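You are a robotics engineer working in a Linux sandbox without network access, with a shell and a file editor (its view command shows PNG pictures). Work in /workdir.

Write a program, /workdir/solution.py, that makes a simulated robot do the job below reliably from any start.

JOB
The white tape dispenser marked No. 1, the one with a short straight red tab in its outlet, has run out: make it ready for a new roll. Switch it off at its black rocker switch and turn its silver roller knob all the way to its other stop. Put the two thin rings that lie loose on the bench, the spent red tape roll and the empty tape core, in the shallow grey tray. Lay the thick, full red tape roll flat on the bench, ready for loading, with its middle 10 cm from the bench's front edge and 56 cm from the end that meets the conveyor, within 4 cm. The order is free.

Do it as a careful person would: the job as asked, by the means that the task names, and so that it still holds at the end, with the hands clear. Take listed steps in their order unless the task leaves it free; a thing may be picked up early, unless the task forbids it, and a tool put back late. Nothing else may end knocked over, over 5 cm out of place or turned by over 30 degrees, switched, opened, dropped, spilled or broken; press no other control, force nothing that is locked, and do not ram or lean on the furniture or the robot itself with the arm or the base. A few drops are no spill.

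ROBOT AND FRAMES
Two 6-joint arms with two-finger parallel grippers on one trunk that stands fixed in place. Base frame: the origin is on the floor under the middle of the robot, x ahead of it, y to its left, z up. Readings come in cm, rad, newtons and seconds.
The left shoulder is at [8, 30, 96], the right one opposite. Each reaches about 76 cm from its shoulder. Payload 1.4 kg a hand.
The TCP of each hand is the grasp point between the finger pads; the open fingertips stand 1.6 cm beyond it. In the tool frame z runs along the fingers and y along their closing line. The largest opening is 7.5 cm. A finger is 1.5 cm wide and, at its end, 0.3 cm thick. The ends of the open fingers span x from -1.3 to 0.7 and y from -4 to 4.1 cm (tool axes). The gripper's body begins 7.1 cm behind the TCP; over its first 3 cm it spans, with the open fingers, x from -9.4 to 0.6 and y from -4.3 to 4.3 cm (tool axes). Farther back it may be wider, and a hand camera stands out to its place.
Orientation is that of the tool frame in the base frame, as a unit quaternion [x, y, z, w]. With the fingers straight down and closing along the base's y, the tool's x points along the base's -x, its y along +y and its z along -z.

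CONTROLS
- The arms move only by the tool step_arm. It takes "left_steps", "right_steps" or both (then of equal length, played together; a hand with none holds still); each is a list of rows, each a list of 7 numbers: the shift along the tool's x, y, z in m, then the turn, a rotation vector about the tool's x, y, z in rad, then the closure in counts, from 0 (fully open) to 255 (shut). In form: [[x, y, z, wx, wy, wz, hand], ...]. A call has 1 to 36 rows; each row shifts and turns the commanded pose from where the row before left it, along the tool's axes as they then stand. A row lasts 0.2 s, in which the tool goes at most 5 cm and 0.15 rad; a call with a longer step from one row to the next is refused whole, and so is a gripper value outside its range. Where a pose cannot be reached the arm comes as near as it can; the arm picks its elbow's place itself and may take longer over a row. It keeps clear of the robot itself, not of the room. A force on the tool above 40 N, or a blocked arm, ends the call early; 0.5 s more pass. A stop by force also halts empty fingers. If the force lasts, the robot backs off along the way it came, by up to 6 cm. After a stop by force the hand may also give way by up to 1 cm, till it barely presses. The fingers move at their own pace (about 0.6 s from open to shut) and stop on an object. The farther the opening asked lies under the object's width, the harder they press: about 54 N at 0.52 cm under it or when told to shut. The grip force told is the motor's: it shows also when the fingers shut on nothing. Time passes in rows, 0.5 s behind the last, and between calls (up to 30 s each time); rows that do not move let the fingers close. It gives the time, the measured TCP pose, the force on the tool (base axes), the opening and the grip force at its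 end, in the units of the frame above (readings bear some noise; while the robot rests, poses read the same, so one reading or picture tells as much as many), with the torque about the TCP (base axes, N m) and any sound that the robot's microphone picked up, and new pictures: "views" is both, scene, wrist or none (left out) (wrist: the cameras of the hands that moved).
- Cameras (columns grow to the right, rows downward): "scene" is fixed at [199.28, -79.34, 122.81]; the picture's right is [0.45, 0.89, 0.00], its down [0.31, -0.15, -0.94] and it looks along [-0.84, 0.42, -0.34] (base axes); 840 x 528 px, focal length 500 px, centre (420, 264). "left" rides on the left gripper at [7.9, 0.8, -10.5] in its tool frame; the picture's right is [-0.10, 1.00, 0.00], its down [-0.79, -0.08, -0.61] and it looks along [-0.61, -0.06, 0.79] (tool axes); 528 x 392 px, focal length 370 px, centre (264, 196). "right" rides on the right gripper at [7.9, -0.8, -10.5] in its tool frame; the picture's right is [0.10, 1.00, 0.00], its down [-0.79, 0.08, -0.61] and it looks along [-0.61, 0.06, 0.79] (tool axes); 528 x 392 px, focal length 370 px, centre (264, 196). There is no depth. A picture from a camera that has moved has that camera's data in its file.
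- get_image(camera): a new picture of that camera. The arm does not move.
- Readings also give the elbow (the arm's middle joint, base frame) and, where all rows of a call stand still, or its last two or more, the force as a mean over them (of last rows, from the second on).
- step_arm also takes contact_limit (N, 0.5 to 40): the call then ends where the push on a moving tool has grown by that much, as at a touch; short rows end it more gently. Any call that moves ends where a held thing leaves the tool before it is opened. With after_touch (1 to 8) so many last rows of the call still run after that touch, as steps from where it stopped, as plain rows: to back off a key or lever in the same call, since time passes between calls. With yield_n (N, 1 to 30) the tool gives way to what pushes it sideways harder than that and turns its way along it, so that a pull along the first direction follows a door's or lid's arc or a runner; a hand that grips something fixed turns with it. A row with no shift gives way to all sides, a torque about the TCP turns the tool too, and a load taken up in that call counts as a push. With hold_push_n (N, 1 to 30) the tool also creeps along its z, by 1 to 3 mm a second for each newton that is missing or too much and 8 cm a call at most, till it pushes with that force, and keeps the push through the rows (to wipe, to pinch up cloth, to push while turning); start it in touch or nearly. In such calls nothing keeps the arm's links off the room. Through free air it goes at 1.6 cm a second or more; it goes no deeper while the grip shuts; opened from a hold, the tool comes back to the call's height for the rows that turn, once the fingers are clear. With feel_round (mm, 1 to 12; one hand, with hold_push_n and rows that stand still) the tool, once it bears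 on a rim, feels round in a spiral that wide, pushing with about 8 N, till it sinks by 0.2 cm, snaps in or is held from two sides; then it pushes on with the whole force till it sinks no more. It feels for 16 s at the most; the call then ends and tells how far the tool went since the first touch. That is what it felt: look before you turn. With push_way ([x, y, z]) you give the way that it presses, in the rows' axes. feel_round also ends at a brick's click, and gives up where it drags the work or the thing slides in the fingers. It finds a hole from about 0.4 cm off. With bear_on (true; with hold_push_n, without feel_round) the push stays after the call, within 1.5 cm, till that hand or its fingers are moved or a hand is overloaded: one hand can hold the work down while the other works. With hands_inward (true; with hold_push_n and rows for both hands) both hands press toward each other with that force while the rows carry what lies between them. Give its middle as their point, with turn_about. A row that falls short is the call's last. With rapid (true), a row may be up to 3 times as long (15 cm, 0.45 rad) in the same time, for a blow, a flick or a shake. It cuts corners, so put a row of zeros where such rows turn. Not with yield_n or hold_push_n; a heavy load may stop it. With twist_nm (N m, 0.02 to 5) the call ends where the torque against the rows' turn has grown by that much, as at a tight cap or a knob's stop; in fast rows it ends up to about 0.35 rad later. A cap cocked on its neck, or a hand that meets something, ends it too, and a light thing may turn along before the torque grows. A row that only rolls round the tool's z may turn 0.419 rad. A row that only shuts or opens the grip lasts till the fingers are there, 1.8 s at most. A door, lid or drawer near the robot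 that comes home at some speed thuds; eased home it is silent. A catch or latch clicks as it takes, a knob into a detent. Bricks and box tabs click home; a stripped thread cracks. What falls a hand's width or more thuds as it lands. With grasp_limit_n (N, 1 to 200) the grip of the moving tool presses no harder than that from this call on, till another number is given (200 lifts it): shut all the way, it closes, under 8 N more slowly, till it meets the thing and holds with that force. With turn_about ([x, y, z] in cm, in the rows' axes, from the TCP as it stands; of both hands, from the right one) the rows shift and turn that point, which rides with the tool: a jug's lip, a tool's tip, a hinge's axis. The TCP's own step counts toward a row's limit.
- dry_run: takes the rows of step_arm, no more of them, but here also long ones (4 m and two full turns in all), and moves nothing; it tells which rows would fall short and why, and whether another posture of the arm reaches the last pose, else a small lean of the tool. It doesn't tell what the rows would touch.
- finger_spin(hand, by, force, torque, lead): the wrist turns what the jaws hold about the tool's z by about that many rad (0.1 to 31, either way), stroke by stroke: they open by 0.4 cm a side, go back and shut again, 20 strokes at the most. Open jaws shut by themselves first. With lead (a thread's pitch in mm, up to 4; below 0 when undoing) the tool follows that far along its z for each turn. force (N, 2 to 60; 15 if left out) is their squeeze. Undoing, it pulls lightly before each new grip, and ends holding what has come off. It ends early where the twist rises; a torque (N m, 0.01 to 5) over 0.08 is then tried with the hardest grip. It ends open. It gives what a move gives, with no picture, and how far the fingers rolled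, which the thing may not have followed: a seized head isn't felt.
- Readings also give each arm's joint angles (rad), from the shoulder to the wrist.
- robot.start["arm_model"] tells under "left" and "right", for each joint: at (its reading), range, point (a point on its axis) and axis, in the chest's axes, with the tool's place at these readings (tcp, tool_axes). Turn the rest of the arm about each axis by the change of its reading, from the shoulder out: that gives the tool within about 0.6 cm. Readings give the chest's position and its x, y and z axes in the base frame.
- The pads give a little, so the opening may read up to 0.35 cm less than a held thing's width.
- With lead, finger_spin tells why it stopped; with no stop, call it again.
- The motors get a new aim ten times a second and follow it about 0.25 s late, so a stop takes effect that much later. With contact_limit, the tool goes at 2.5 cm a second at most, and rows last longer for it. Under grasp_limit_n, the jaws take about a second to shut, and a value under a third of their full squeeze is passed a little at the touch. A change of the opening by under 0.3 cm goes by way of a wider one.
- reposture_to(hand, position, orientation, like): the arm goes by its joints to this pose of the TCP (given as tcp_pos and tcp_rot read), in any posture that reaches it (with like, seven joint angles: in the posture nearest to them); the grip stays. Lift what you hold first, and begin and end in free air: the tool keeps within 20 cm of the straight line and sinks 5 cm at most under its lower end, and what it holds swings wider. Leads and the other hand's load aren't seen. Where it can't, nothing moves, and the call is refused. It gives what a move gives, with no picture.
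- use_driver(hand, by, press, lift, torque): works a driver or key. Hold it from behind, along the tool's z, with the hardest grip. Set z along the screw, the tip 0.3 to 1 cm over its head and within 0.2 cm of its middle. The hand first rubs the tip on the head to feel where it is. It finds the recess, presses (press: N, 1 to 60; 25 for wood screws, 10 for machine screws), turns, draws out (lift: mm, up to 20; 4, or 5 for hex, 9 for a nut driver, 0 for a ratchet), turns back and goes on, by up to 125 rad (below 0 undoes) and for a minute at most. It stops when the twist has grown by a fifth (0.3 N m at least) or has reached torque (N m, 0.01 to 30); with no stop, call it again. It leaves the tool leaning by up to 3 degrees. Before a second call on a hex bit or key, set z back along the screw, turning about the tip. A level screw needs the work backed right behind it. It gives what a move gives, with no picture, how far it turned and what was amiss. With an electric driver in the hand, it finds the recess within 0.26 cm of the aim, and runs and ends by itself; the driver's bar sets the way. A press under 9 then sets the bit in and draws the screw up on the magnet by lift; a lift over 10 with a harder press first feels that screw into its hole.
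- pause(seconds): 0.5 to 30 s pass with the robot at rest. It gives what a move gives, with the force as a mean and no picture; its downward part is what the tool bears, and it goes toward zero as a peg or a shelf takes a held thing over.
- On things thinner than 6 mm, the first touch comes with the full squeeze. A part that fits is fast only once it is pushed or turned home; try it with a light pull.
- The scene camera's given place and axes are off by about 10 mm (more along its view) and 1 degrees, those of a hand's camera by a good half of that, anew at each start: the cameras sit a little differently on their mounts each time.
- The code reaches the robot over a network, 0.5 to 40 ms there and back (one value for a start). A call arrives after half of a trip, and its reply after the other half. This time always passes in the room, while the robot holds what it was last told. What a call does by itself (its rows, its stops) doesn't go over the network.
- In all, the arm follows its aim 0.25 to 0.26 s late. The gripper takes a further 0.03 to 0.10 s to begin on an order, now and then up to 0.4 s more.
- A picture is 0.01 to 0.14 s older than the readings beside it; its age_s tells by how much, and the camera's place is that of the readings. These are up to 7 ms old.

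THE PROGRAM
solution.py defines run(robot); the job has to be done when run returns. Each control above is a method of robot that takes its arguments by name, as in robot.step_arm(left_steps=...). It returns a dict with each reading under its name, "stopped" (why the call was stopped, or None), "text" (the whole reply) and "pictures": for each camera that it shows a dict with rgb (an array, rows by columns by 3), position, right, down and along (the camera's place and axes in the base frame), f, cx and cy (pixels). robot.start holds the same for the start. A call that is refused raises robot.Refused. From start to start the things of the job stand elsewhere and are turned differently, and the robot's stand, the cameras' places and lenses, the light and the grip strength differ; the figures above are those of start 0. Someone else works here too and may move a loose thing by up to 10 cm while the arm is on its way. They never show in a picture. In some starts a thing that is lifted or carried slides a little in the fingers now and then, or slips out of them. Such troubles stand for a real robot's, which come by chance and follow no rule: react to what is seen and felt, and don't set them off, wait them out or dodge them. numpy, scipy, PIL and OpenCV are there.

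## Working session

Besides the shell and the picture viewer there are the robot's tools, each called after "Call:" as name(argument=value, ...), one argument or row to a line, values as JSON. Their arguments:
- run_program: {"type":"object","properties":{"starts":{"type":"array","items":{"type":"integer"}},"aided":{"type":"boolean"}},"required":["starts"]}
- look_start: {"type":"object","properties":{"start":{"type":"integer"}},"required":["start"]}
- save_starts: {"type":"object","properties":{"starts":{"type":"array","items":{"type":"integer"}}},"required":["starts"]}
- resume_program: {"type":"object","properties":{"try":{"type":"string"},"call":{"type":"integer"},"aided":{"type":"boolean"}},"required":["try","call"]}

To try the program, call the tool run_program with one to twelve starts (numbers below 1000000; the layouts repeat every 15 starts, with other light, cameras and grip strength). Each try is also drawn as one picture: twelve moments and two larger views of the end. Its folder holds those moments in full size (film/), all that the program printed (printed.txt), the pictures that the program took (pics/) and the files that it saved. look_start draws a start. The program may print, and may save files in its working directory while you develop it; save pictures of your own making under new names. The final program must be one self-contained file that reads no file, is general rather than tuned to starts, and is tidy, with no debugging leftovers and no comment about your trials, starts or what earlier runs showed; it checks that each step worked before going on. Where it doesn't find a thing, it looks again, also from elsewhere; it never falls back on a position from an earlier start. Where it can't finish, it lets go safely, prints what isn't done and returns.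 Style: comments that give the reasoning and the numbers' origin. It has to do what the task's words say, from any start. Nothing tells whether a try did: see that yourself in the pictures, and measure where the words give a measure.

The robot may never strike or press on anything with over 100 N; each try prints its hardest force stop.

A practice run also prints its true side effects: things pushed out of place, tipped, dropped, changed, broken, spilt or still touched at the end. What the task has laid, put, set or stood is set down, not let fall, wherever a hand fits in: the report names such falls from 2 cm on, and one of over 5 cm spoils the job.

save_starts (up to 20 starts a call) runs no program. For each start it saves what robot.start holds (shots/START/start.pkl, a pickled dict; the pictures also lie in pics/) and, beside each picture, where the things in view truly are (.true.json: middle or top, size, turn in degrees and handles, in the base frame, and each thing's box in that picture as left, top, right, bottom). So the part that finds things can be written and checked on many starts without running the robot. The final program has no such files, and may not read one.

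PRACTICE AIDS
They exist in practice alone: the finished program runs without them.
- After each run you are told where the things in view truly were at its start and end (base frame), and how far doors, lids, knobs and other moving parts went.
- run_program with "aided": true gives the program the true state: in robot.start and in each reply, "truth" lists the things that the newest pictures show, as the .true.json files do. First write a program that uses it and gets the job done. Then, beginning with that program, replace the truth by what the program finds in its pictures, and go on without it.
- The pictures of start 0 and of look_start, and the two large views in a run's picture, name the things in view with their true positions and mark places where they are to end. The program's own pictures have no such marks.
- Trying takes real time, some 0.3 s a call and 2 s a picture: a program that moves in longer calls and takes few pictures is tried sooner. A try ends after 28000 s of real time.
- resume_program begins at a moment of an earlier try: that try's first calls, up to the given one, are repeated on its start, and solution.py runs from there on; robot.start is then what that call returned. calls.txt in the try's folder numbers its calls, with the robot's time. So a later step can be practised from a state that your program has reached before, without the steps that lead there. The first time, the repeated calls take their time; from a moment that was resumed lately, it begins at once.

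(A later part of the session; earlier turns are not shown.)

View /tmp/m_scene.png

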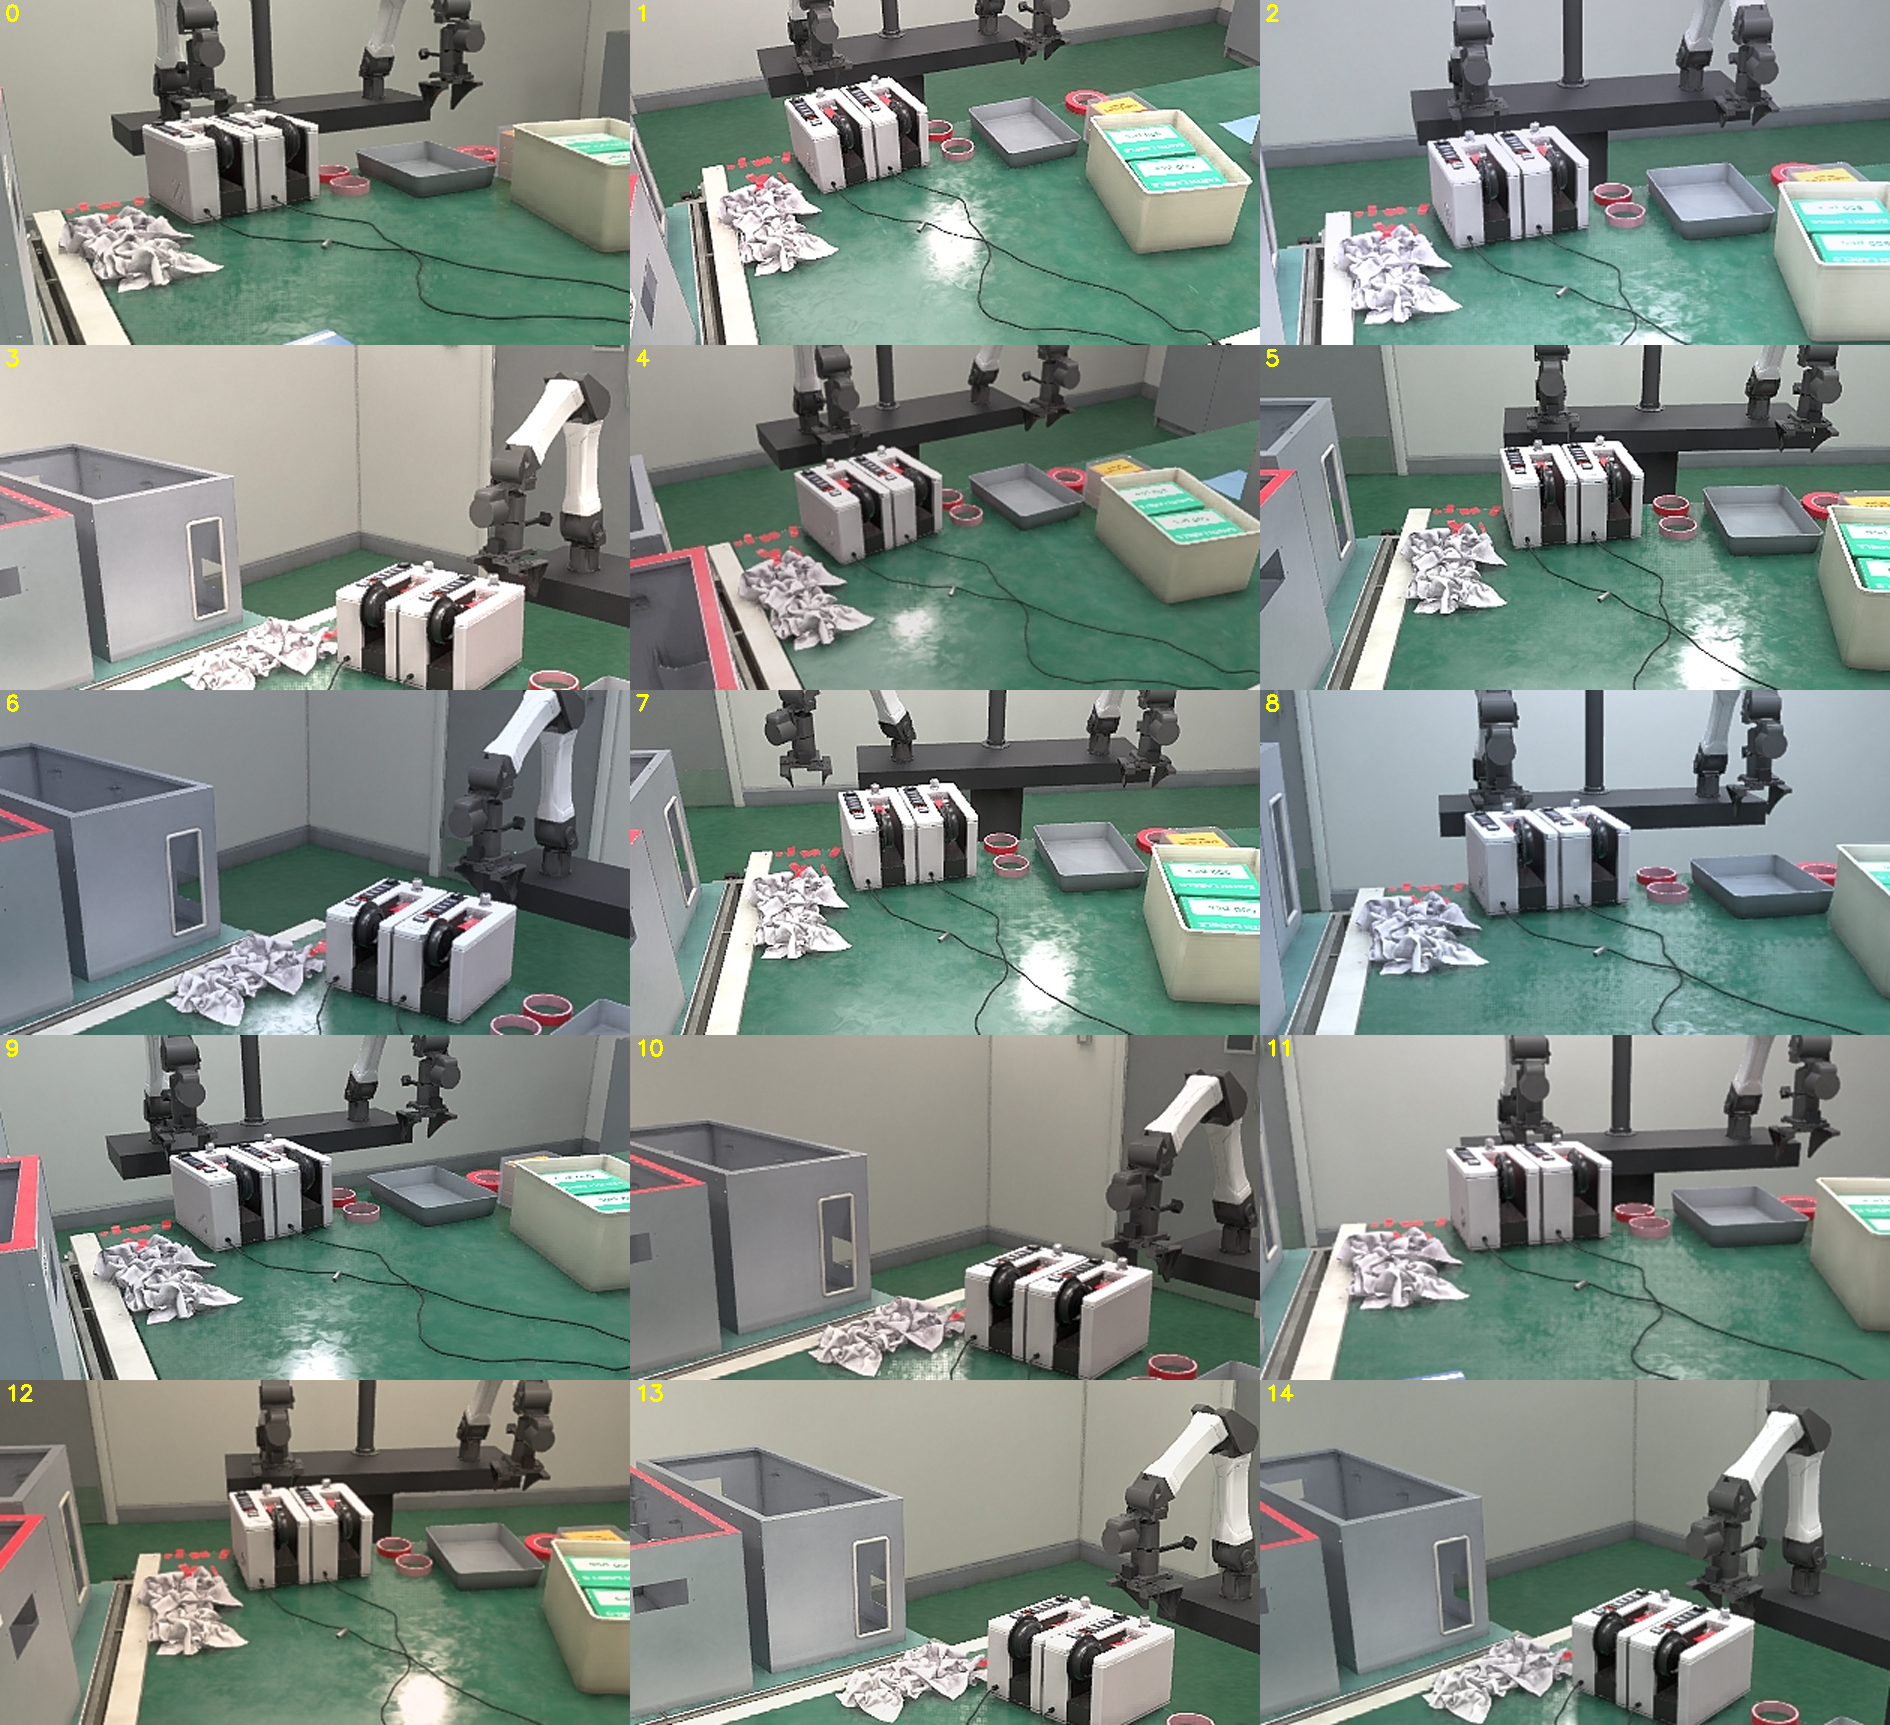

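View /tmp/m_right.png

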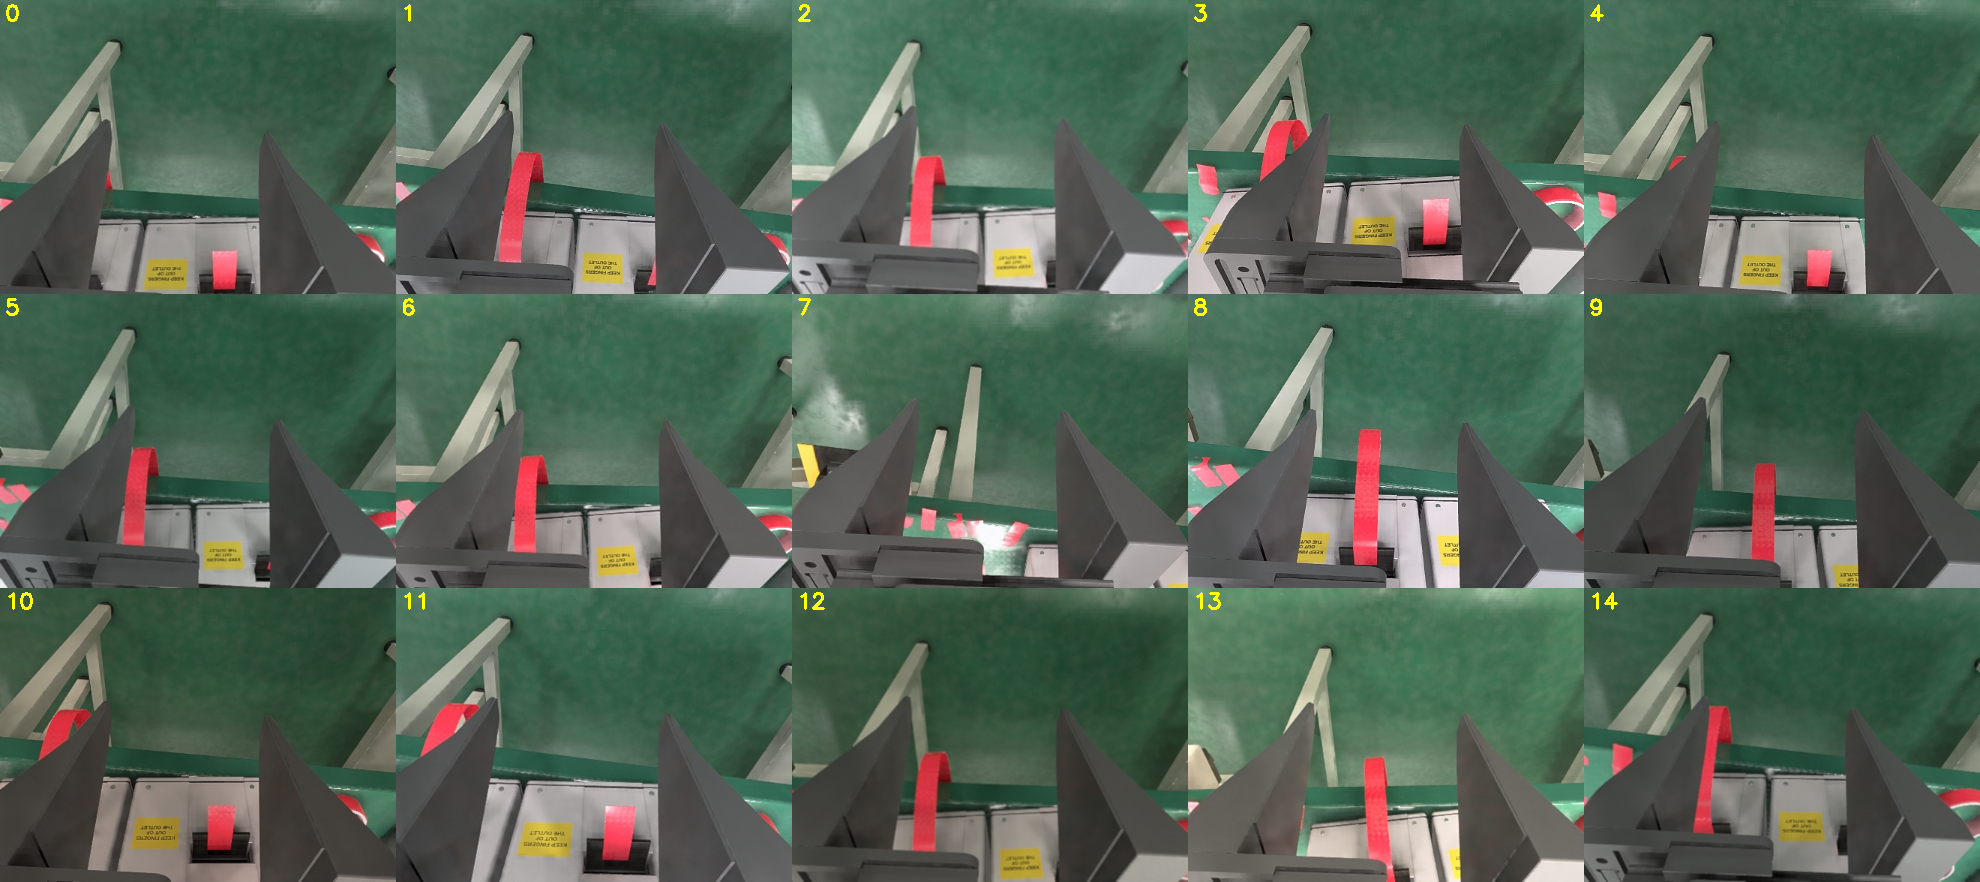

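```bash
mkdir -p /workdir/dev; cd /workdir/dev; cat > kin.py <<'E'
import numpy as np
from scipy.spatial.transform import Rotation as Rot
from scipy.optimize import least_squares

def rotv(v):
    return Rot.from_rotvec(v).as_matrix()

def rod(a, t):
    K = np.array([[0, -a[2], a[1]], [a[2], 0, -a[0]], [-a[1], a[0], 0]])
    return np.eye(3) + np.sin(t) * K + (1 - np.cos(t)) * (K @ K)

class Kin:
    IDX = [0, 1, 3, 4, 5, 6]
    def __init__(self, start, side):
        m = start['arm_model'][side]
        C = np.array(start['chest axes'], float).T
        c = np.array(start['chest position'], float)
        self.q0 = np.array(m['at'])[self.IDX]
        self.lo, self.hi = np.array(m['range'])[self.IDX].T
        self.pt = np.array(m['point'])[self.IDX] @ C.T + c
        ax = np.array(m['axis'])[self.IDX] @ C.T
        self.ax = ax / np.linalg.norm(ax, axis=1)[:, None]
        self.p0 = C @ np.array(m['tcp']) + c
        u, _, vt = np.linalg.svd(C @ np.array(m['tool_axes']).T)
        self.R0 = u @ vt
    def fk(self, q, full=False):
        R = np.eye(3); t = np.zeros(3); P = []; A = []
        for a, p, d in zip(self.ax, self.pt, q - self.q0):
            P.append(R @ p + t); A.append(R @ a)
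            Rj = rod(a, d)
            t = t + R @ (p - Rj @ p); R = R @ Rj
        if full:
            return R @ self.p0 + t, R @ self.R0, np.array(P), np.array(A)
        return R @ self.p0 + t, R @ self.R0
    def ik(self, p, R, q=None, margin=0.05):
        q = self.q0.copy() if q is None else np.array(q, float)
        for _ in range(60):
            pp, RR, P, A = self.fk(q, True)
            e = np.r_[p - pp, 20 * Rot.from_matrix(R @ RR.T).as_rotvec()]
            if np.abs(e).max() < 0.02:
                return q, True
            J = np.vstack([np.cross(A, pp - P).T, 20 * A.T])
            dq = np.linalg.solve(J.T @ J + 1.0 * np.eye(6), J.T @ e)
            dq *= min(1, 0.4 / np.abs(dq).max())
            q = np.clip(q + dq, self.lo + margin, self.hi - margin)
        return q, False

def tool(yaw, tilt, roll=0.0):
    """degrees: fingers down, leaned outward by tilt towards heading yaw, rolled about the fingers"""
    down = np.diag([-1.0, 1.0, -1.0])
    return rod([0, 0, 1], np.radians(yaw)) @ rod([0, -1, 0], np.radians(tilt)) @ down @ rod([0, 0, 1], np.radians(roll))
E
cat > reach.py <<'E'
from kin import *
import pickle
d=pickle.load(open('../shots/0/start.pkl','rb'))
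L=Kin(d,'left');Rr=Kin(d,'right')
print(L.fk(L.q0)); print(tool(0,30))
for z in [79,95,105,112,120]:
  for roll in [0,60,90,110]:
    out=[]
    for tilt in [-20,-10,0,10,20,30,40,50,60,75,90]:
        ok=[]
        q=None
        for x in np.arange(15,85,1.):
            qq,o=Rr.ik(np.array([x,-30,z]),tool(0,tilt,roll),q)
            if o: ok.append(x); q=qq
        out.append(f'{tilt}:{ok[0]:.0f}-{ok[-1]:.0f}' if ok else f'{tilt}:-')
    print(z,roll,' '.join(out))
E
time python3 reach.py
```

```text
(array([39.61, 30.29, 88.54]), array([[-9.99998700e-01, -7.95784682e-04, -1.40237291e-03],
       [-8.04184439e-04,  9.99981681e-01,  5.99932422e-03],
       [ 1.39757305e-03,  6.00044419e-03, -9.99981021e-01]]))
[[-0.8660254  0.         0.5      ]
 [ 0.         1.         0.       ]
 [-0.5        0.        -0.8660254]]
79 0 -20:15-45 -10:15-50 0:15-54 10:15-58 20:19-63 30:24-67 40:29-71 50:34-75 60:37-78 75:51-81 90:64-82
79 60 -20:15-46 -10:15-52 0:15-56 10:16-61 20:21-65 30:26-69 40:31-73 50:35-76 60:15-79 75:16-81 90:65-81
79 90 -20:15-48 -10:15-54 0:15-58 10:19-63 20:24-67 30:29-71 40:33-74 50:36-77 60:15-80 75:16-81 90:17-80
79 110 -20:15-49 -10:15-55 0:16-60 10:21-64 20:26-68 30:30-72 40:34-76 50:37-78 60:16-80 75:17-81 90:17-80
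95 0 -20:15-29 -10:15-38 0:15-46 10:15-53 20:15-58 30:15-62 40:15-67 50:18-72 60:23-76 75:33-80 90:42-83
95 60 -20:16-28 -10:15-40 0:15-48 10:15-55 20:15-60 30:15-65 40:16-69 50:18-73 60:20-77 75:22-81 90:48-83
95 90 -20:22-26 -10:16-41 0:15-50 10:15-57 20:15-62 30:16-67 40:18-71 50:19-75 60:20-79 75:21-82 90:17-83
95 110 -20:- -10:18-42 0:16-52 10:15-59 20:16-64 30:17-69 40:19-73 50:20-77 60:21-80 75:19-82 90:17-83
105 0 -20:- -10:- 0:- 10:24-39 20:18-50 30:15-56 40:15-61 50:15-67 60:15-71 75:23-77 90:29-81
105 60 -20:- -10:- 0:- 10:25-42 20:20-53 30:18-59 40:18-64 50:19-69 60:21-73 75:22-79 90:29-82
105 90 -20:- -10:- 0:- 10:26-45 20:21-56 30:19-61 40:20-67 50:21-71 60:22-75 75:23-80 90:35-82
105 110 -20:- -10:- 0:- 10:27-47 20:22-58 30:20-63 40:21-68 50:21-73 60:22-77 75:23-81 90:38-82
112 0 -20:- -10:- 0:- 10:- 20:- 30:24-48 40:18-55 50:15-61 60:15-67 75:15-74 90:24-79
112 60 -20:- -10:- 0:- 10:- 20:- 30:24-52 40:21-58 50:20-64 60:21-69 75:17-76 90:23-80
112 90 -20:- -10:- 0:- 10:- 20:- 30:25-55 40:22-61 50:22-67 60:22-72 75:23-77 90:23-80
112 110 -20:- -10:- 0:- 10:- 20:35-44 30:25-57 40:22-63 50:22-69 60:23-73 75:23-78 90:26-81
120 0 -20:- -10:- 0:- 10:- 20:- 30:- 40:34-39 50:21-52 60:15-59 75:15-68 90:15-75
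120 60 -20:- -10:- 0:- 10:- 20:- 30:- 40:30-47 50:23-56 60:22-62 75:15-70 90:15-76
120 90 -20:- -10:- 0:- 10:- 20:- 30:- 40:29-51 50:24-59 60:23-65 75:15-72 90:23-77
120 110 -20:- -10:- 0:- 10:- 20:- 30:- 40:29-54 50:24-61 60:24-67 75:24-74 90:23-78
real	1m27.451s
user	1m26.387s
sys	0m0.190s
```

```bash
cd /workdir; python3 -c "
import cv2,pickle,numpy as np
o=[]
for s,b in [(13,(470,130,590,280)),(7,(270,90,350,190)),(2,(460,90,580,240))]:
    d=pickle.load(open(f'shots/{s}/start.pkl','rb'))
    im=d['pictures']['scene']['rgb'][:,:,::-1]
    o.append(cv2.resize(im[b[1]:b[3],b[0]:b[2]],(520,650),interpolation=cv2.INTER_CUBIC))
cv2.imwrite('/tmp/a.png',np.hstack(o))
"
```

```text
(no output)
```

View /tmp/a.png

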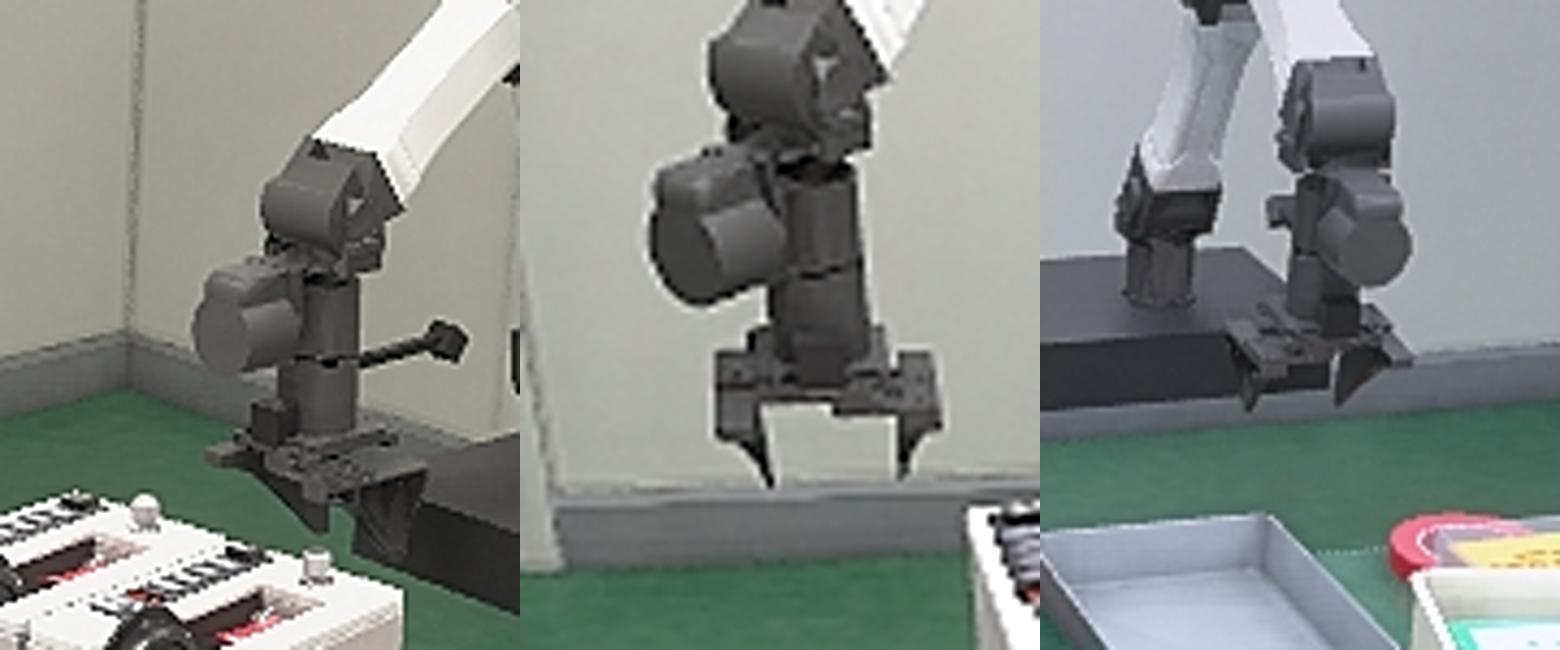

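```bash
cd /workdir/dev; cat > base.py <<'E'
import pickle
LOG=[]
def keep(tag, r):
    d={k:v for k,v in r.items() if k!='arm_model'}
    d['tag']=tag
    LOG.append(d)
def dump():
    pickle.dump(LOG,open('log.pkl','wb'))

class Arm:
    def __init__(self, robot, side):
        self.robot=robot; self.side=side
        self.kin=Kin(robot.start, side) if 'arm_model' in robot.start else None
        self.take(robot.start)
        self.pc, self.Rc = self.p.copy(), self.R.copy()
        self.grip=0
    def take(self, r):
        s=self.side
        self.r=r
        self.p=np.array(r[s+'_tcp_pos'],float)
        self.R=Rot.from_quat(r[s+'_tcp_rot']).as_matrix()
        self.q=np.array(r[s+'_joint angles'])[Kin.IDX]
        self.w=r[s+'_width']; self.f=np.array(r[s+'_force'])
    def rows(self, p, R, step=3.0, turn=0.12):
        dv=Rot.from_matrix(self.Rc.T@R).as_rotvec()
        n=int(max(1,np.ceil(np.linalg.norm(p-self.pc)/step),np.ceil(np.linalg.norm(dv)/turn)))
        dp=(p-self.pc)/n; out=[]
        for i in range(n):
            Ri=self.Rc@rotv(dv*i/n)
            out.append([*(Ri.T@dp/100).tolist(),*(dv/n).tolist(),self.grip])
        self.pc,self.Rc=np.array(p,float),R
        return out
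    def go(self, p, R=None, tag='', step=3.0, **kw):
        R=self.Rc if R is None else R
        p=np.array(p,float)
        rows=self.rows(p,R,step)
        while rows:
            k=dict(kw)
            if len(rows)>36: k.pop('views',None)
            r=self.robot.step_arm(**{self.side+'_steps':rows[:36]},**k); rows=rows[36:]
        self.take(r); keep(tag,r)
        print(tag,'cmd',np.round(p,1),'err',np.round(self.p-p,2),'rot',np.round(np.degrees(Rot.from_matrix(self.R@R.T).as_rotvec()),1),'f',self.f,'w',self.w,r['stopped'],'t',r['time_s'])
        return r
E
cat > e1.py <<'E'
def run(robot):
    keep('start',robot.start)
    Rr=Arm(robot,'right'); L=Arm(robot,'left')
    Rr.go([28,-30,104],tool(0,20),'r0',views='wrist')
    Rr.go([30,-30,112],tool(0,33),'r1',views='wrist')
    print(Rr.r['text'])
    Rr.go([38,-28,105],tool(0,20),'r2',views='wrist')
    Rr.go([46,-28,104],tool(0,20),'r3',views='both')
    Rr.go([46,-28,104],tool(0,20),'r3b')
    Rr.go([46,-28,104],tool(0,20),'r3c')
    Rr.grip=255
    Rr.go([46,-28,104],tool(0,20),'r3d')
    Rr.go([49,-31,100],tool(0,20),'r4',views='wrist')
    Rr.grip=0
    Rr.go([50,-36,112],tool(0,35,-90),'r5',views='wrist')
    Rr.go([52,-28,112],tool(0,35,-90)@rotv([0,0.5,0]),'r6',views='wrist')
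    Rr.go([40,-50,108],tool(-25,25),'r7',views='wrist')
    Rr.go([28,-40,104],tool(-10,20),'r8',views='wrist')
    L.go([36,30,102],tool(0,15),'l0',views='wrist')
    L.go([38,12,104],tool(-28,18),'l1',views='wrist')
    L.go([44,0,100],tool(-35,18),'l2',views='wrist')
    L.go([52,-2,90],tool(-35,30),'l3',views='both')
    L.go([40,10,104],tool(-28,18),'l4')
    dump()
E
cat kin.py base.py e1.py > ../solution.py
```

```text
(no output)
```

Call:
run_program(
  starts=[0],
  aided=true,
)

```text
start 0: the program ran to its end; ended at 28 s after 17 calls; force stops 0; side effects: none; picture: runs/002_start0/film.png
truly, at the start (base frame, cm): first dispenser roller knob middle [50.8, -25.3, 94.6], turned to 70.0 degrees (shut -70.0, open 70.0); spent tape roll middle [54.4, -8.3, 79.0], turned -82.0 degrees; waste tray middle [65.0, 9.0, 80.5], turned -90.0 degrees; empty tape core middle [65.0, -9.0, 79.0], turned -90.0 degrees; tape roll middle [57.3, 29.6, 79.0], turned 97.0 degrees; bench dispenser corner top [103.0, -12.0, 78.0], turned -90.0 degrees; tape tab middle [46.1, -25.9, 85.9], its own corners [[43.0, -25.3, 85.6], [43.3, -27.3, 85.6], [49.2, -26.5, 86.0], [48.9, -24.5, 86.0]], 100% lying open; short tape strip middle [47.5, -39.9, 78.8], its own corners [[55.5, -37.9, 74.6], [55.7, -39.9, 74.6], [51.0, -40.5, 86.0], [50.8, -38.5, 86.0]], 56% lying open; second dispenser roller knob middle [52.6, -39.3, 94.6], turned to 70.0 degrees (shut -70.0, open 70.0); first tape dispenser middle [58.3, -25.9, 85.7], turned -82.0 degrees; tape scrap middle [50.5, -49.9, 78.0], its own corners [[48.3, -48.5, 78.1], [47.9, -50.2, 78.1], [52.7, -51.3, 78.0], [53.1, -49.5, 78.0]], 100% lying open; second tape dispenser middle [60.1, -39.9, 85.7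], turned -82.0 degrees; first dispenser mode switch middle [64.8, -29.3, 93.9], turned to -7.0 degrees (shut -7.0, open 7.0); first dispenser reel hub middle [66.5, -23.8, 91.0], turned to 0.0 degrees (shut 0.0, open 360.0); cable clip box middle [76.5, 30.4, 86.4], turned -89.0 degrees; cable clip box middle [76.5, 30.6, 83.2], turned -91.0 degrees
truly, at the end (base frame, cm): first dispenser roller knob middle [50.8, -25.3, 94.6], turned to 70.0 degrees (shut -70.0, open 70.0); spent tape roll middle [54.4, -8.3, 79.0], turned -82.0 degrees; waste tray middle [65.0, 9.0, 80.5], turned -90.0 degrees; empty tape core middle [65.0, -9.0, 79.0], turned -90.0 degrees; tape roll middle [57.3, 29.6, 79.0], turned 97.0 degrees; bench dispenser corner top [103.0, -12.0, 78.0], turned -90.0 degrees; second dispenser roller knob middle [52.6, -39.3, 94.6], turned to 70.0 degrees (shut -70.0, open 70.0); second dispenser power switch middle [53.0, -45.1, 93.9], turned to 7.0 degrees (shut -7.0, open 7.0); first dispenser feed key middle [53.7, -30.7, 93.6], slid to -0.0 (shut 0.0, open 0.2); tape tab middle [46.1, -25.9, 85.9], its own corners [[43.0, -25.3, 85.6], [43.3, -27.3, 85.6], [49.2, -26.5, 86.0], [48.9, -24.5, 86.0]], 100% lying open; second dispenser feed key middle [55.5, -44.7, 93.6], slid to -0.0 (shut 0.0, open 0.2); first dispenser tab length key middle [55.6, -30.5, 93.6], slid to -0.0 (shut 0.0, open 0.2); second dispenser tab length key middle [57.4, -44.5, 93.6], slid to -0.0 (shut 0.0, open 0.2); short tape strip middle [47.5, -39.9, 78.8], its own corners [[55.5, -37.9, 74.6], [55.7, -39.9, 74.6], [51.0, -40.5, 86.0], [50.8, -38.5, 86.0]], 56% lying open; second dispenser short length key middle [59.3, -44.2, 93.6], slid to -0.0 (shut 0.0, open 0.2);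 second dispenser long length key middle [61.2, -44.0, 93.6], slid to -0.0 (shut 0.0, open 0.2)
truly, parts that move: first dispenser roller knob turns from -70 (shut) to 70 (open) degrees: 70 at the start, 70 to 70 on the way, 70 at the end; second dispenser roller knob turns from -70 (shut) to 70 (open) degrees: 70 at the start, 70 to 70 on the way, 70 at the end; first dispenser mode switch turns from -7 (shut) to 7 (open) degrees: -7 at the start, -7 to -7 on the way, -7 at the end; first dispenser reel hub turns from 0 (shut) to 360 (open) degrees: 0 at the start, 0 to 0 on the way, 0 at the end; first dispenser power switch turns from -7 (shut) to 7 (open) degrees: 7 at the start, 7 to 7 on the way, 7 at the end; first dispenser feed key slides from 0 (shut) to 2 (open) mm: -0 at the start, -0 to -0 on the way, -0 at the end; first dispenser tab length key slides from 0 (shut) to 2 (open) mm: -0 at the start, -0 to -0 on the way, -0 at the end; first dispenser short length key slides from 0 (shut) to 2 (open) mm: -0 at the start, -0 to -0 on the way, -0 at the end
 -0.1  -0.33] rot [-0.2  0.7  0.2] f [-0.7 -0.9 -3.3] w 7.5 None t 1.7
r1 cmd [ 30. -30. 112.] err [-0.04 -0.01 -0.35] rot [0.  0.3 0. ] f [ 0.3  0.  -4.6] w 7.5 None t 2.9
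time_s: 2.9
left_tcp_pos: [39.61, 30.31, 88.52]
left_tcp_rot: [-0.001, 1.0, 0.003, -0.001]
left_force: [0.6, 0.1, -0.5]
left_torque: [-0.02, -0.01, 0.0]
left_width: 7.51
left_gripper_force: 0.1
left_joint angles: [-0.005, 0.464, 0.0, 1.63, 1.049, 1.578, -0.005]
left_elbow: [19.89, 30.3, 119.56]
right_tcp_pos: [29.96, -30.01, 111.65]
right_tcp_rot: [0.0, 0.96, 0.0, 0.282]
right_force: [0.3, 0.0, -4.6]
right_torque: [-0.02, -0.1, 0.04]
right_width: 7.5
right_gripper_force: 0.1
right_joint angles: [-0.002, -0.337, 0.0, 1.592, 1.316, 1.571, 0.0]
right_elbow: [-0.83, -29.81, 121.03]
right joints allow a turn about the tool's z of: [2.269, -2.269]
chest position: [-0.01, -0.01, 96.01]
chest axes: [[1.0, 0.0, 0.0], [0.0, 1.0, 0.0], [0.0, 0.0, 1.0]]
r2 cmd [ 38. -28. 105.] err [-0.36  0.   -0.06] rot [0.1 0.3 0.1] f [-2.6 -0.9 -3.7] w 7.5 None t 4.2
r3 cmd [ 46. -28. 104.] err [-0.27  0.25 -0.02] rot [ 0.2 -0.2 -0.2] f [-8.6  0.3 -5.1] w 7.5 None t 5.3
r3b cmd [ 46. -28. 104.] err [-0.26  0.25 -0.02] rot [ 0.2 -0.2 -0.2] f [-4.7  0.6 -4.2] w 7.5 None t 6.1
r3c cmd [ 46. -28. 104.] err [-0.26  0.25 -0.02] rot [ 0.2 -0.2 -0.2] f [-4.9 -0.5 -2.7] w 7.5 None t 6.8
r3d cmd [ 46. -28. 104.] err [-0.22  0.21 -0.08] rot [ 0.  -0.  -0.2] f [-0.3  0.5  0.4] w 0.0 None t 8.1
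r4 cmd [ 49. -31. 100.] err [-0.05 -0.08  0.4 ] rot [-0.1 -0.5 -0.5] f [-3.   1.  -0.1] w 0.0 None t 9.0
r5 cmd [ 50. -36. 112.] err [ 0.16 -0.01 -0.23] rot [-0.1  0.5 -0.5] f [7.8 1.  5.8] w 7.52 None t 12.5
r6 cmd [ 52. -28. 112.] err [-0.12 -0.18  0.22] rot [0.6 0.  0.6] f [-8.3 -4.9 -6.4] w 7.52 None t 14.0
r7 cmd [ 40. -50. 108.] err [ 0.05 -0.12 -0.22] rot [-0.3  0.8  0.3] f [ 1.1 -0.3  0.5] w 7.52 None t 17.9
r8 cmd [ 28. -40. 104.] err [ 0.2  -0.09  0.14] rot [-0.2 -0.2 -0.8] f [ 3.3 -1.4  4. ] w 7.52 None t 19.7
l0 cmd [ 36.  30. 102.] err [ 0.22  0.1  -0.42] rot [0.1 0.5 0.1] f [3.1 0.4 0.3] w 7.51 None t 21.2
l1 cmd [ 38.  12. 104.] err [-0.07  0.29  0.27] rot [-0.3 -0.   0.4] f [ 0.6 -0.5  0.7] w 7.51 None t 23.1
l2 cmd [ 44.   0. 100.] err [-0.23  0.15 -0.14] rot [0.4 0.6 0. ] f [-2.   2.1 -1.5] w 7.51 None t 24.6
l3 cmd [52. -2. 90.] err [ 0.03 -0.13  1.21] rot [-0.6 -1.2 -0. ] f [ 5.  -4.2  1.8] w 7.51 None t 26.2
l4 cmd [ 40.  10. 104.] err [ 0.09 -0.14 -0.78] rot [ 0.5  0.8 -0.3] f [ 0.4 -0.2 -2.5] w 7.51 None t 28.3
```

```bash
cd /workdir; ls runs/002_start0 runs/002_start0/pics | head -70; cat > dev/view.py <<'E'
import pickle,sys,cv2,numpy as np
def load(run):
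    import glob
    return pickle.load(open(glob.glob(f'/workdir/runs/{run}*/**/log.pkl',recursive=True)[0],'rb'))
def sheet(ims,n=3,out='/tmp/a.png',s=1.0):
    ims=[cv2.resize(i,None,fx=s,fy=s,interpolation=cv2.INTER_CUBIC if s>1 else cv2.INTER_AREA) for i in ims]
    h=max(i.shape[0] for i in ims); w=max(i.shape[1] for i in ims)
    ims=[np.pad(i,((0,h-i.shape[0]),(0,w-i.shape[1]),(0,0))) for i in ims]
    while len(ims)%n: ims.append(np.zeros_like(ims[0]))
    cv2.imwrite(out,np.vstack([np.hstack(ims[i:i+n]) for i in range(0,len(ims),n)]))
if __name__=='__main__':
    L=load(sys.argv[1]); tags=sys.argv[2].split(',')
    ims=[]
    for d in L:
        if any(d['tag']==t or (t.endswith('*') and d['tag'].startswith(t[:-1])) for t in tags):
            for c,p in d.get('pictures',{}).items():
                if c=='scene' and len(sys.argv)<6: continue
                im=p['rgb'][:,:,::-1].copy(); cv2.putText(im,d['tag']+' '+c[0],(5,15),0,.5,(0,255,255),1); ims.append(im)
    sheet(ims,int(sys.argv[3]) if len(sys.argv)>3 else 3,s=float(sys.argv[4]) if len(sys.argv)>4 else 1)
E
python3 dev/view.py 002 'r*,l*' 3
```

```text
runs/002_start0:
calls.txt
film
film.png
log.pkl
pics
printed.txt
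solution.py

runs/002_start0/pics:
000_left.json
000_left.png
000_right.json
000_right.png
000_scene.json
000_scene.png
001_right.json
001_right.png
002_right.json
002_right.png
003_right.json
003_right.png
004_right.json
004_right.png
004_scene.json
004_scene.png
008_right.json
008_right.png
009_right.json
009_right.png
011_right.json
011_right.png
012_right.json
012_right.png
014_right.json
014_right.png
015_left.json
015_left.png
016_left.json
016_left.png
018_left.json
018_left.png
019_left.json
019_left.png
019_scene.json
019_scene.png
```

View /tmp/a.png

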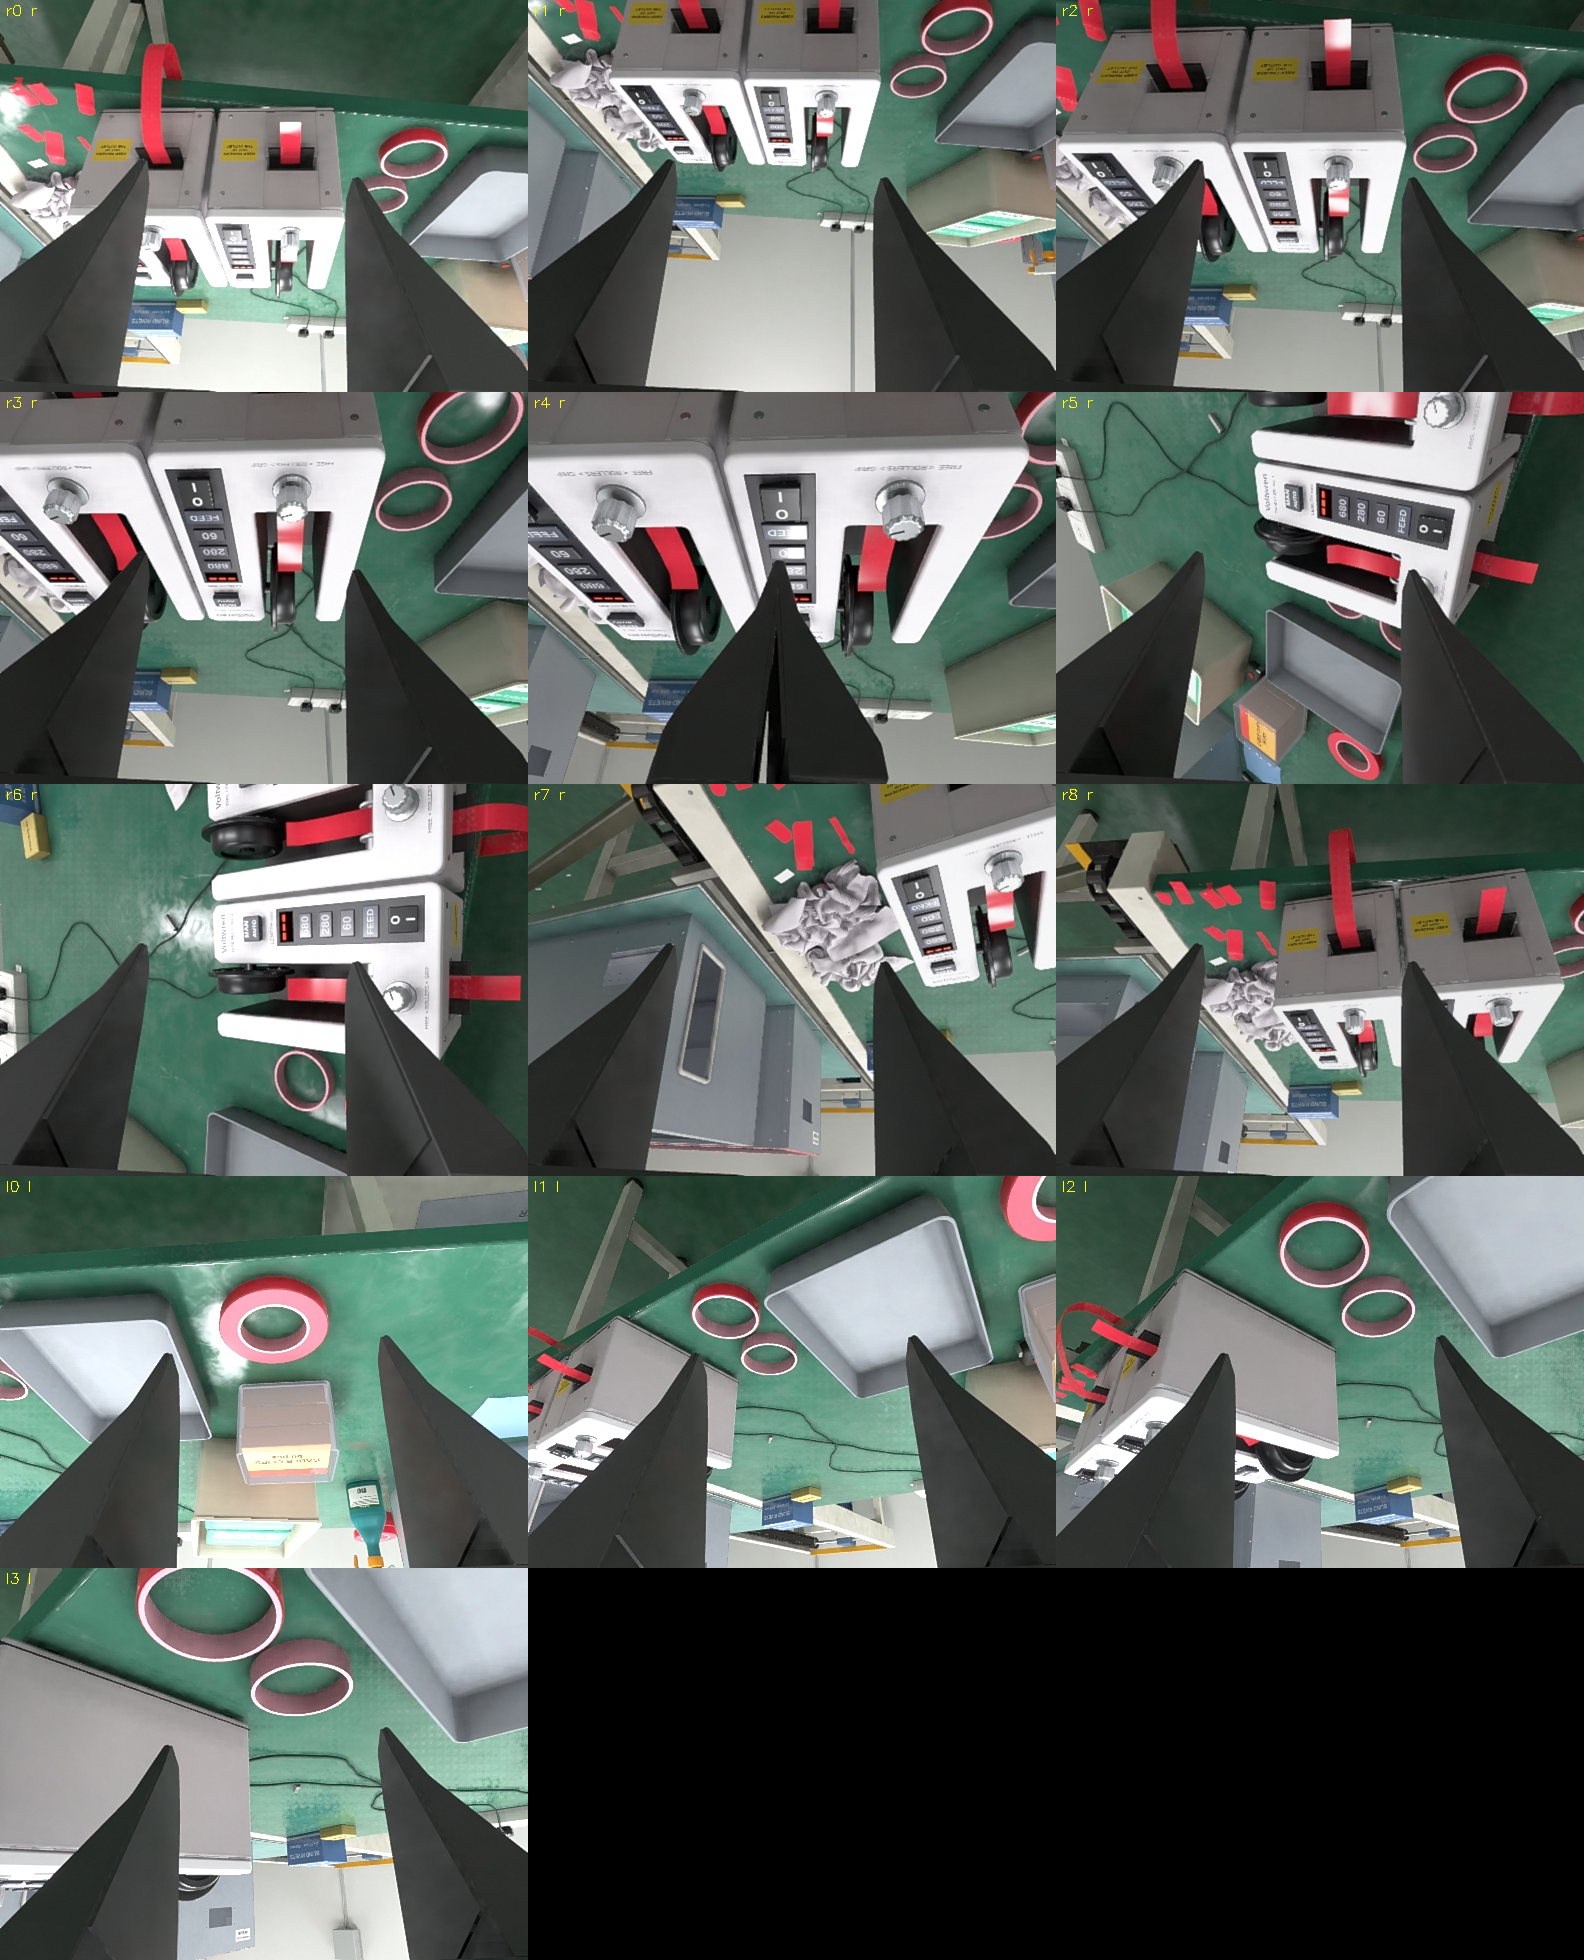

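```bash
cd /workdir/dev; python3 -c "
from view import *
L={d['tag']:d for d in load('002')}
a=L['r4']['pictures']['right']['rgb'][20:260,180:460,::-1]
b=L['r6']['pictures']['right']['rgb'][60:300,190:470,::-1]
sheet([a,b],2,s=3)
for t in L['r6']['truth']: print(t)
"; cat ../runs/002_start0/calls.txt | head -8
```

```text
{'name': 'first dispenser power switch', 'centre': [51.2, -31.1, 93.9], 'handles': [[50.5, -31.2, 94.0]], 'moves': 'turns', 'axis': [0.13, -0.99, 0.0], 'pivot': [51.2, -31.1, 93.8], 'now': 7.0, 'shut_open': [-7.0, 7.0]}
{'name': 'first dispenser roller knob', 'centre': [50.8, -25.3, 94.6], 'handles': [[50.8, -25.3, 94.8]], 'moves': 'turns', 'axis': [0.0, 0.0, -1.0], 'pivot': [50.8, -25.3, 93.4], 'now': 70.0, 'shut_open': [-70.0, 70.0]}
{'name': 'spent tape roll', 'centre': [54.4, -8.3, 79.0], 'size': [8.5, 8.5, 2.0], 'yaw': -82.0, 'tilt': 0, 'foot_top_z': [78.0, 80.0]}
{'name': 'waste tray', 'centre': [65.0, 9.0, 80.5], 'size': [20.0, 27.0, 5.0], 'yaw': -90.0, 'tilt': 0, 'foot_top_z': [78.0, 83.0]}
{'name': 'empty tape core', 'centre': [65.0, -9.0, 79.0], 'size': [8.4, 8.4, 2.0], 'yaw': -90.0, 'tilt': 0, 'foot_top_z': [78.0, 80.0]}
{'name': 'tape roll', 'centre': [57.3, 29.6, 79.0], 'size': [12.5, 12.5, 2.0], 'yaw': 97.0, 'tilt': 0, 'foot_top_z': [78.0, 80.0]}
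{'name': 'bench dispenser corner', 'top': [103.0, -12.0, 78.0], 'size': [100.0, 104.0], 'yaw': -90.0}
{'name': 'first dispenser feed key', 'centre': [53.7, -30.7, 93.6], 'handles': [[53.7, -30.7, 93.7]], 'moves': 'slides', 'axis': [0.0, 0.0, -1.0], 'now': -0.0, 'shut_open': [0.0, 0.2]}
{'name': 'first dispenser tab length key', 'centre': [55.6, -30.5, 93.6], 'handles': [[55.6, -30.5, 93.7]], 'moves': 'slides', 'axis': [0.0, 0.0, -1.0], 'now': -0.0, 'shut_open': [0.0, 0.2]}
{'name': 'first dispenser short length key', 'centre': [57.5, -30.2, 93.6], 'handles': [[57.5, -30.2, 93.7]], 'moves': 'slides', 'axis': [0.0, 0.0, -1.0], 'now': -0.0, 'shut_open': [0.0, 0.2]}
{'name': 'first dispenser long length key', 'centre': [59.4, -30.0, 93.6], 'handles': [[59.4, -30.0, 93.7]], 'moves': 'slides', 'axis': [0.0, 0.0, -1.0], 'now': -0.0, 'shut_open': [0.0, 0.2]}
{'name': 'second dispenser roller knob', 'centre': [52.6, -39.3, 94.6], 'handles': [[52.6, -39.3, 94.8]], 'moves': 'turns', 'axis': [0.0, 0.0, -1.0], 'pivot': [52.6, -39.3, 93.4], 'now': 70.0, 'shut_open': [-70.0, 70.0]}
{'name': 'first dispenser mode switch', 'centre': [64.8, -29.3, 93.9], 'handles': [[64.1, -29.3, 94.2]], 'moves': 'turns', 'axis': [0.13, -0.99, 0.0], 'pivot': [64.8, -29.3, 93.8], 'now': -7.0, 'shut_open': [-7.0, 7.0]}
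{'name': 'first dispenser reel hub', 'centre': [66.5, -23.8, 91.0], 'moves': 'turns', 'axis': [0.13, -0.99, 0.0], 'pivot': [66.4, -23.2, 91.0], 'now': 0.0, 'shut_open': [0.0, 360.0]}
{'name': 'tape tab', 'centre': [46.1, -25.9, 85.9], 'corners': [[49.2, -26.5, 86.0], [48.9, -24.5, 86.0], [43.0, -25.3, 85.6], [43.3, -27.3, 85.6]], 'top_z': 86.0, 'own_corners': [[43.0, -25.3, 85.6], [43.3, -27.3, 85.6], [49.2, -26.5, 86.0], [48.9, -24.5, 86.0]], 'lies_open': 1.0}
{'name': 'first tape dispenser', 'centre': [58.3, -25.9, 85.7], 'size': [13.7, 22.9, 15.4], 'yaw': -82.0, 'tilt': 0, 'foot_top_z': [78.0, 93.4]}
1 1.7 s step_arm
2 2.9 s step_arm
3 4.2 s step_arm
4 5.3 s step_arm
5 6.1 s step_arm
6 6.8 s step_arm
7 8.1 s step_arm
8 9.0 s step_arm
```

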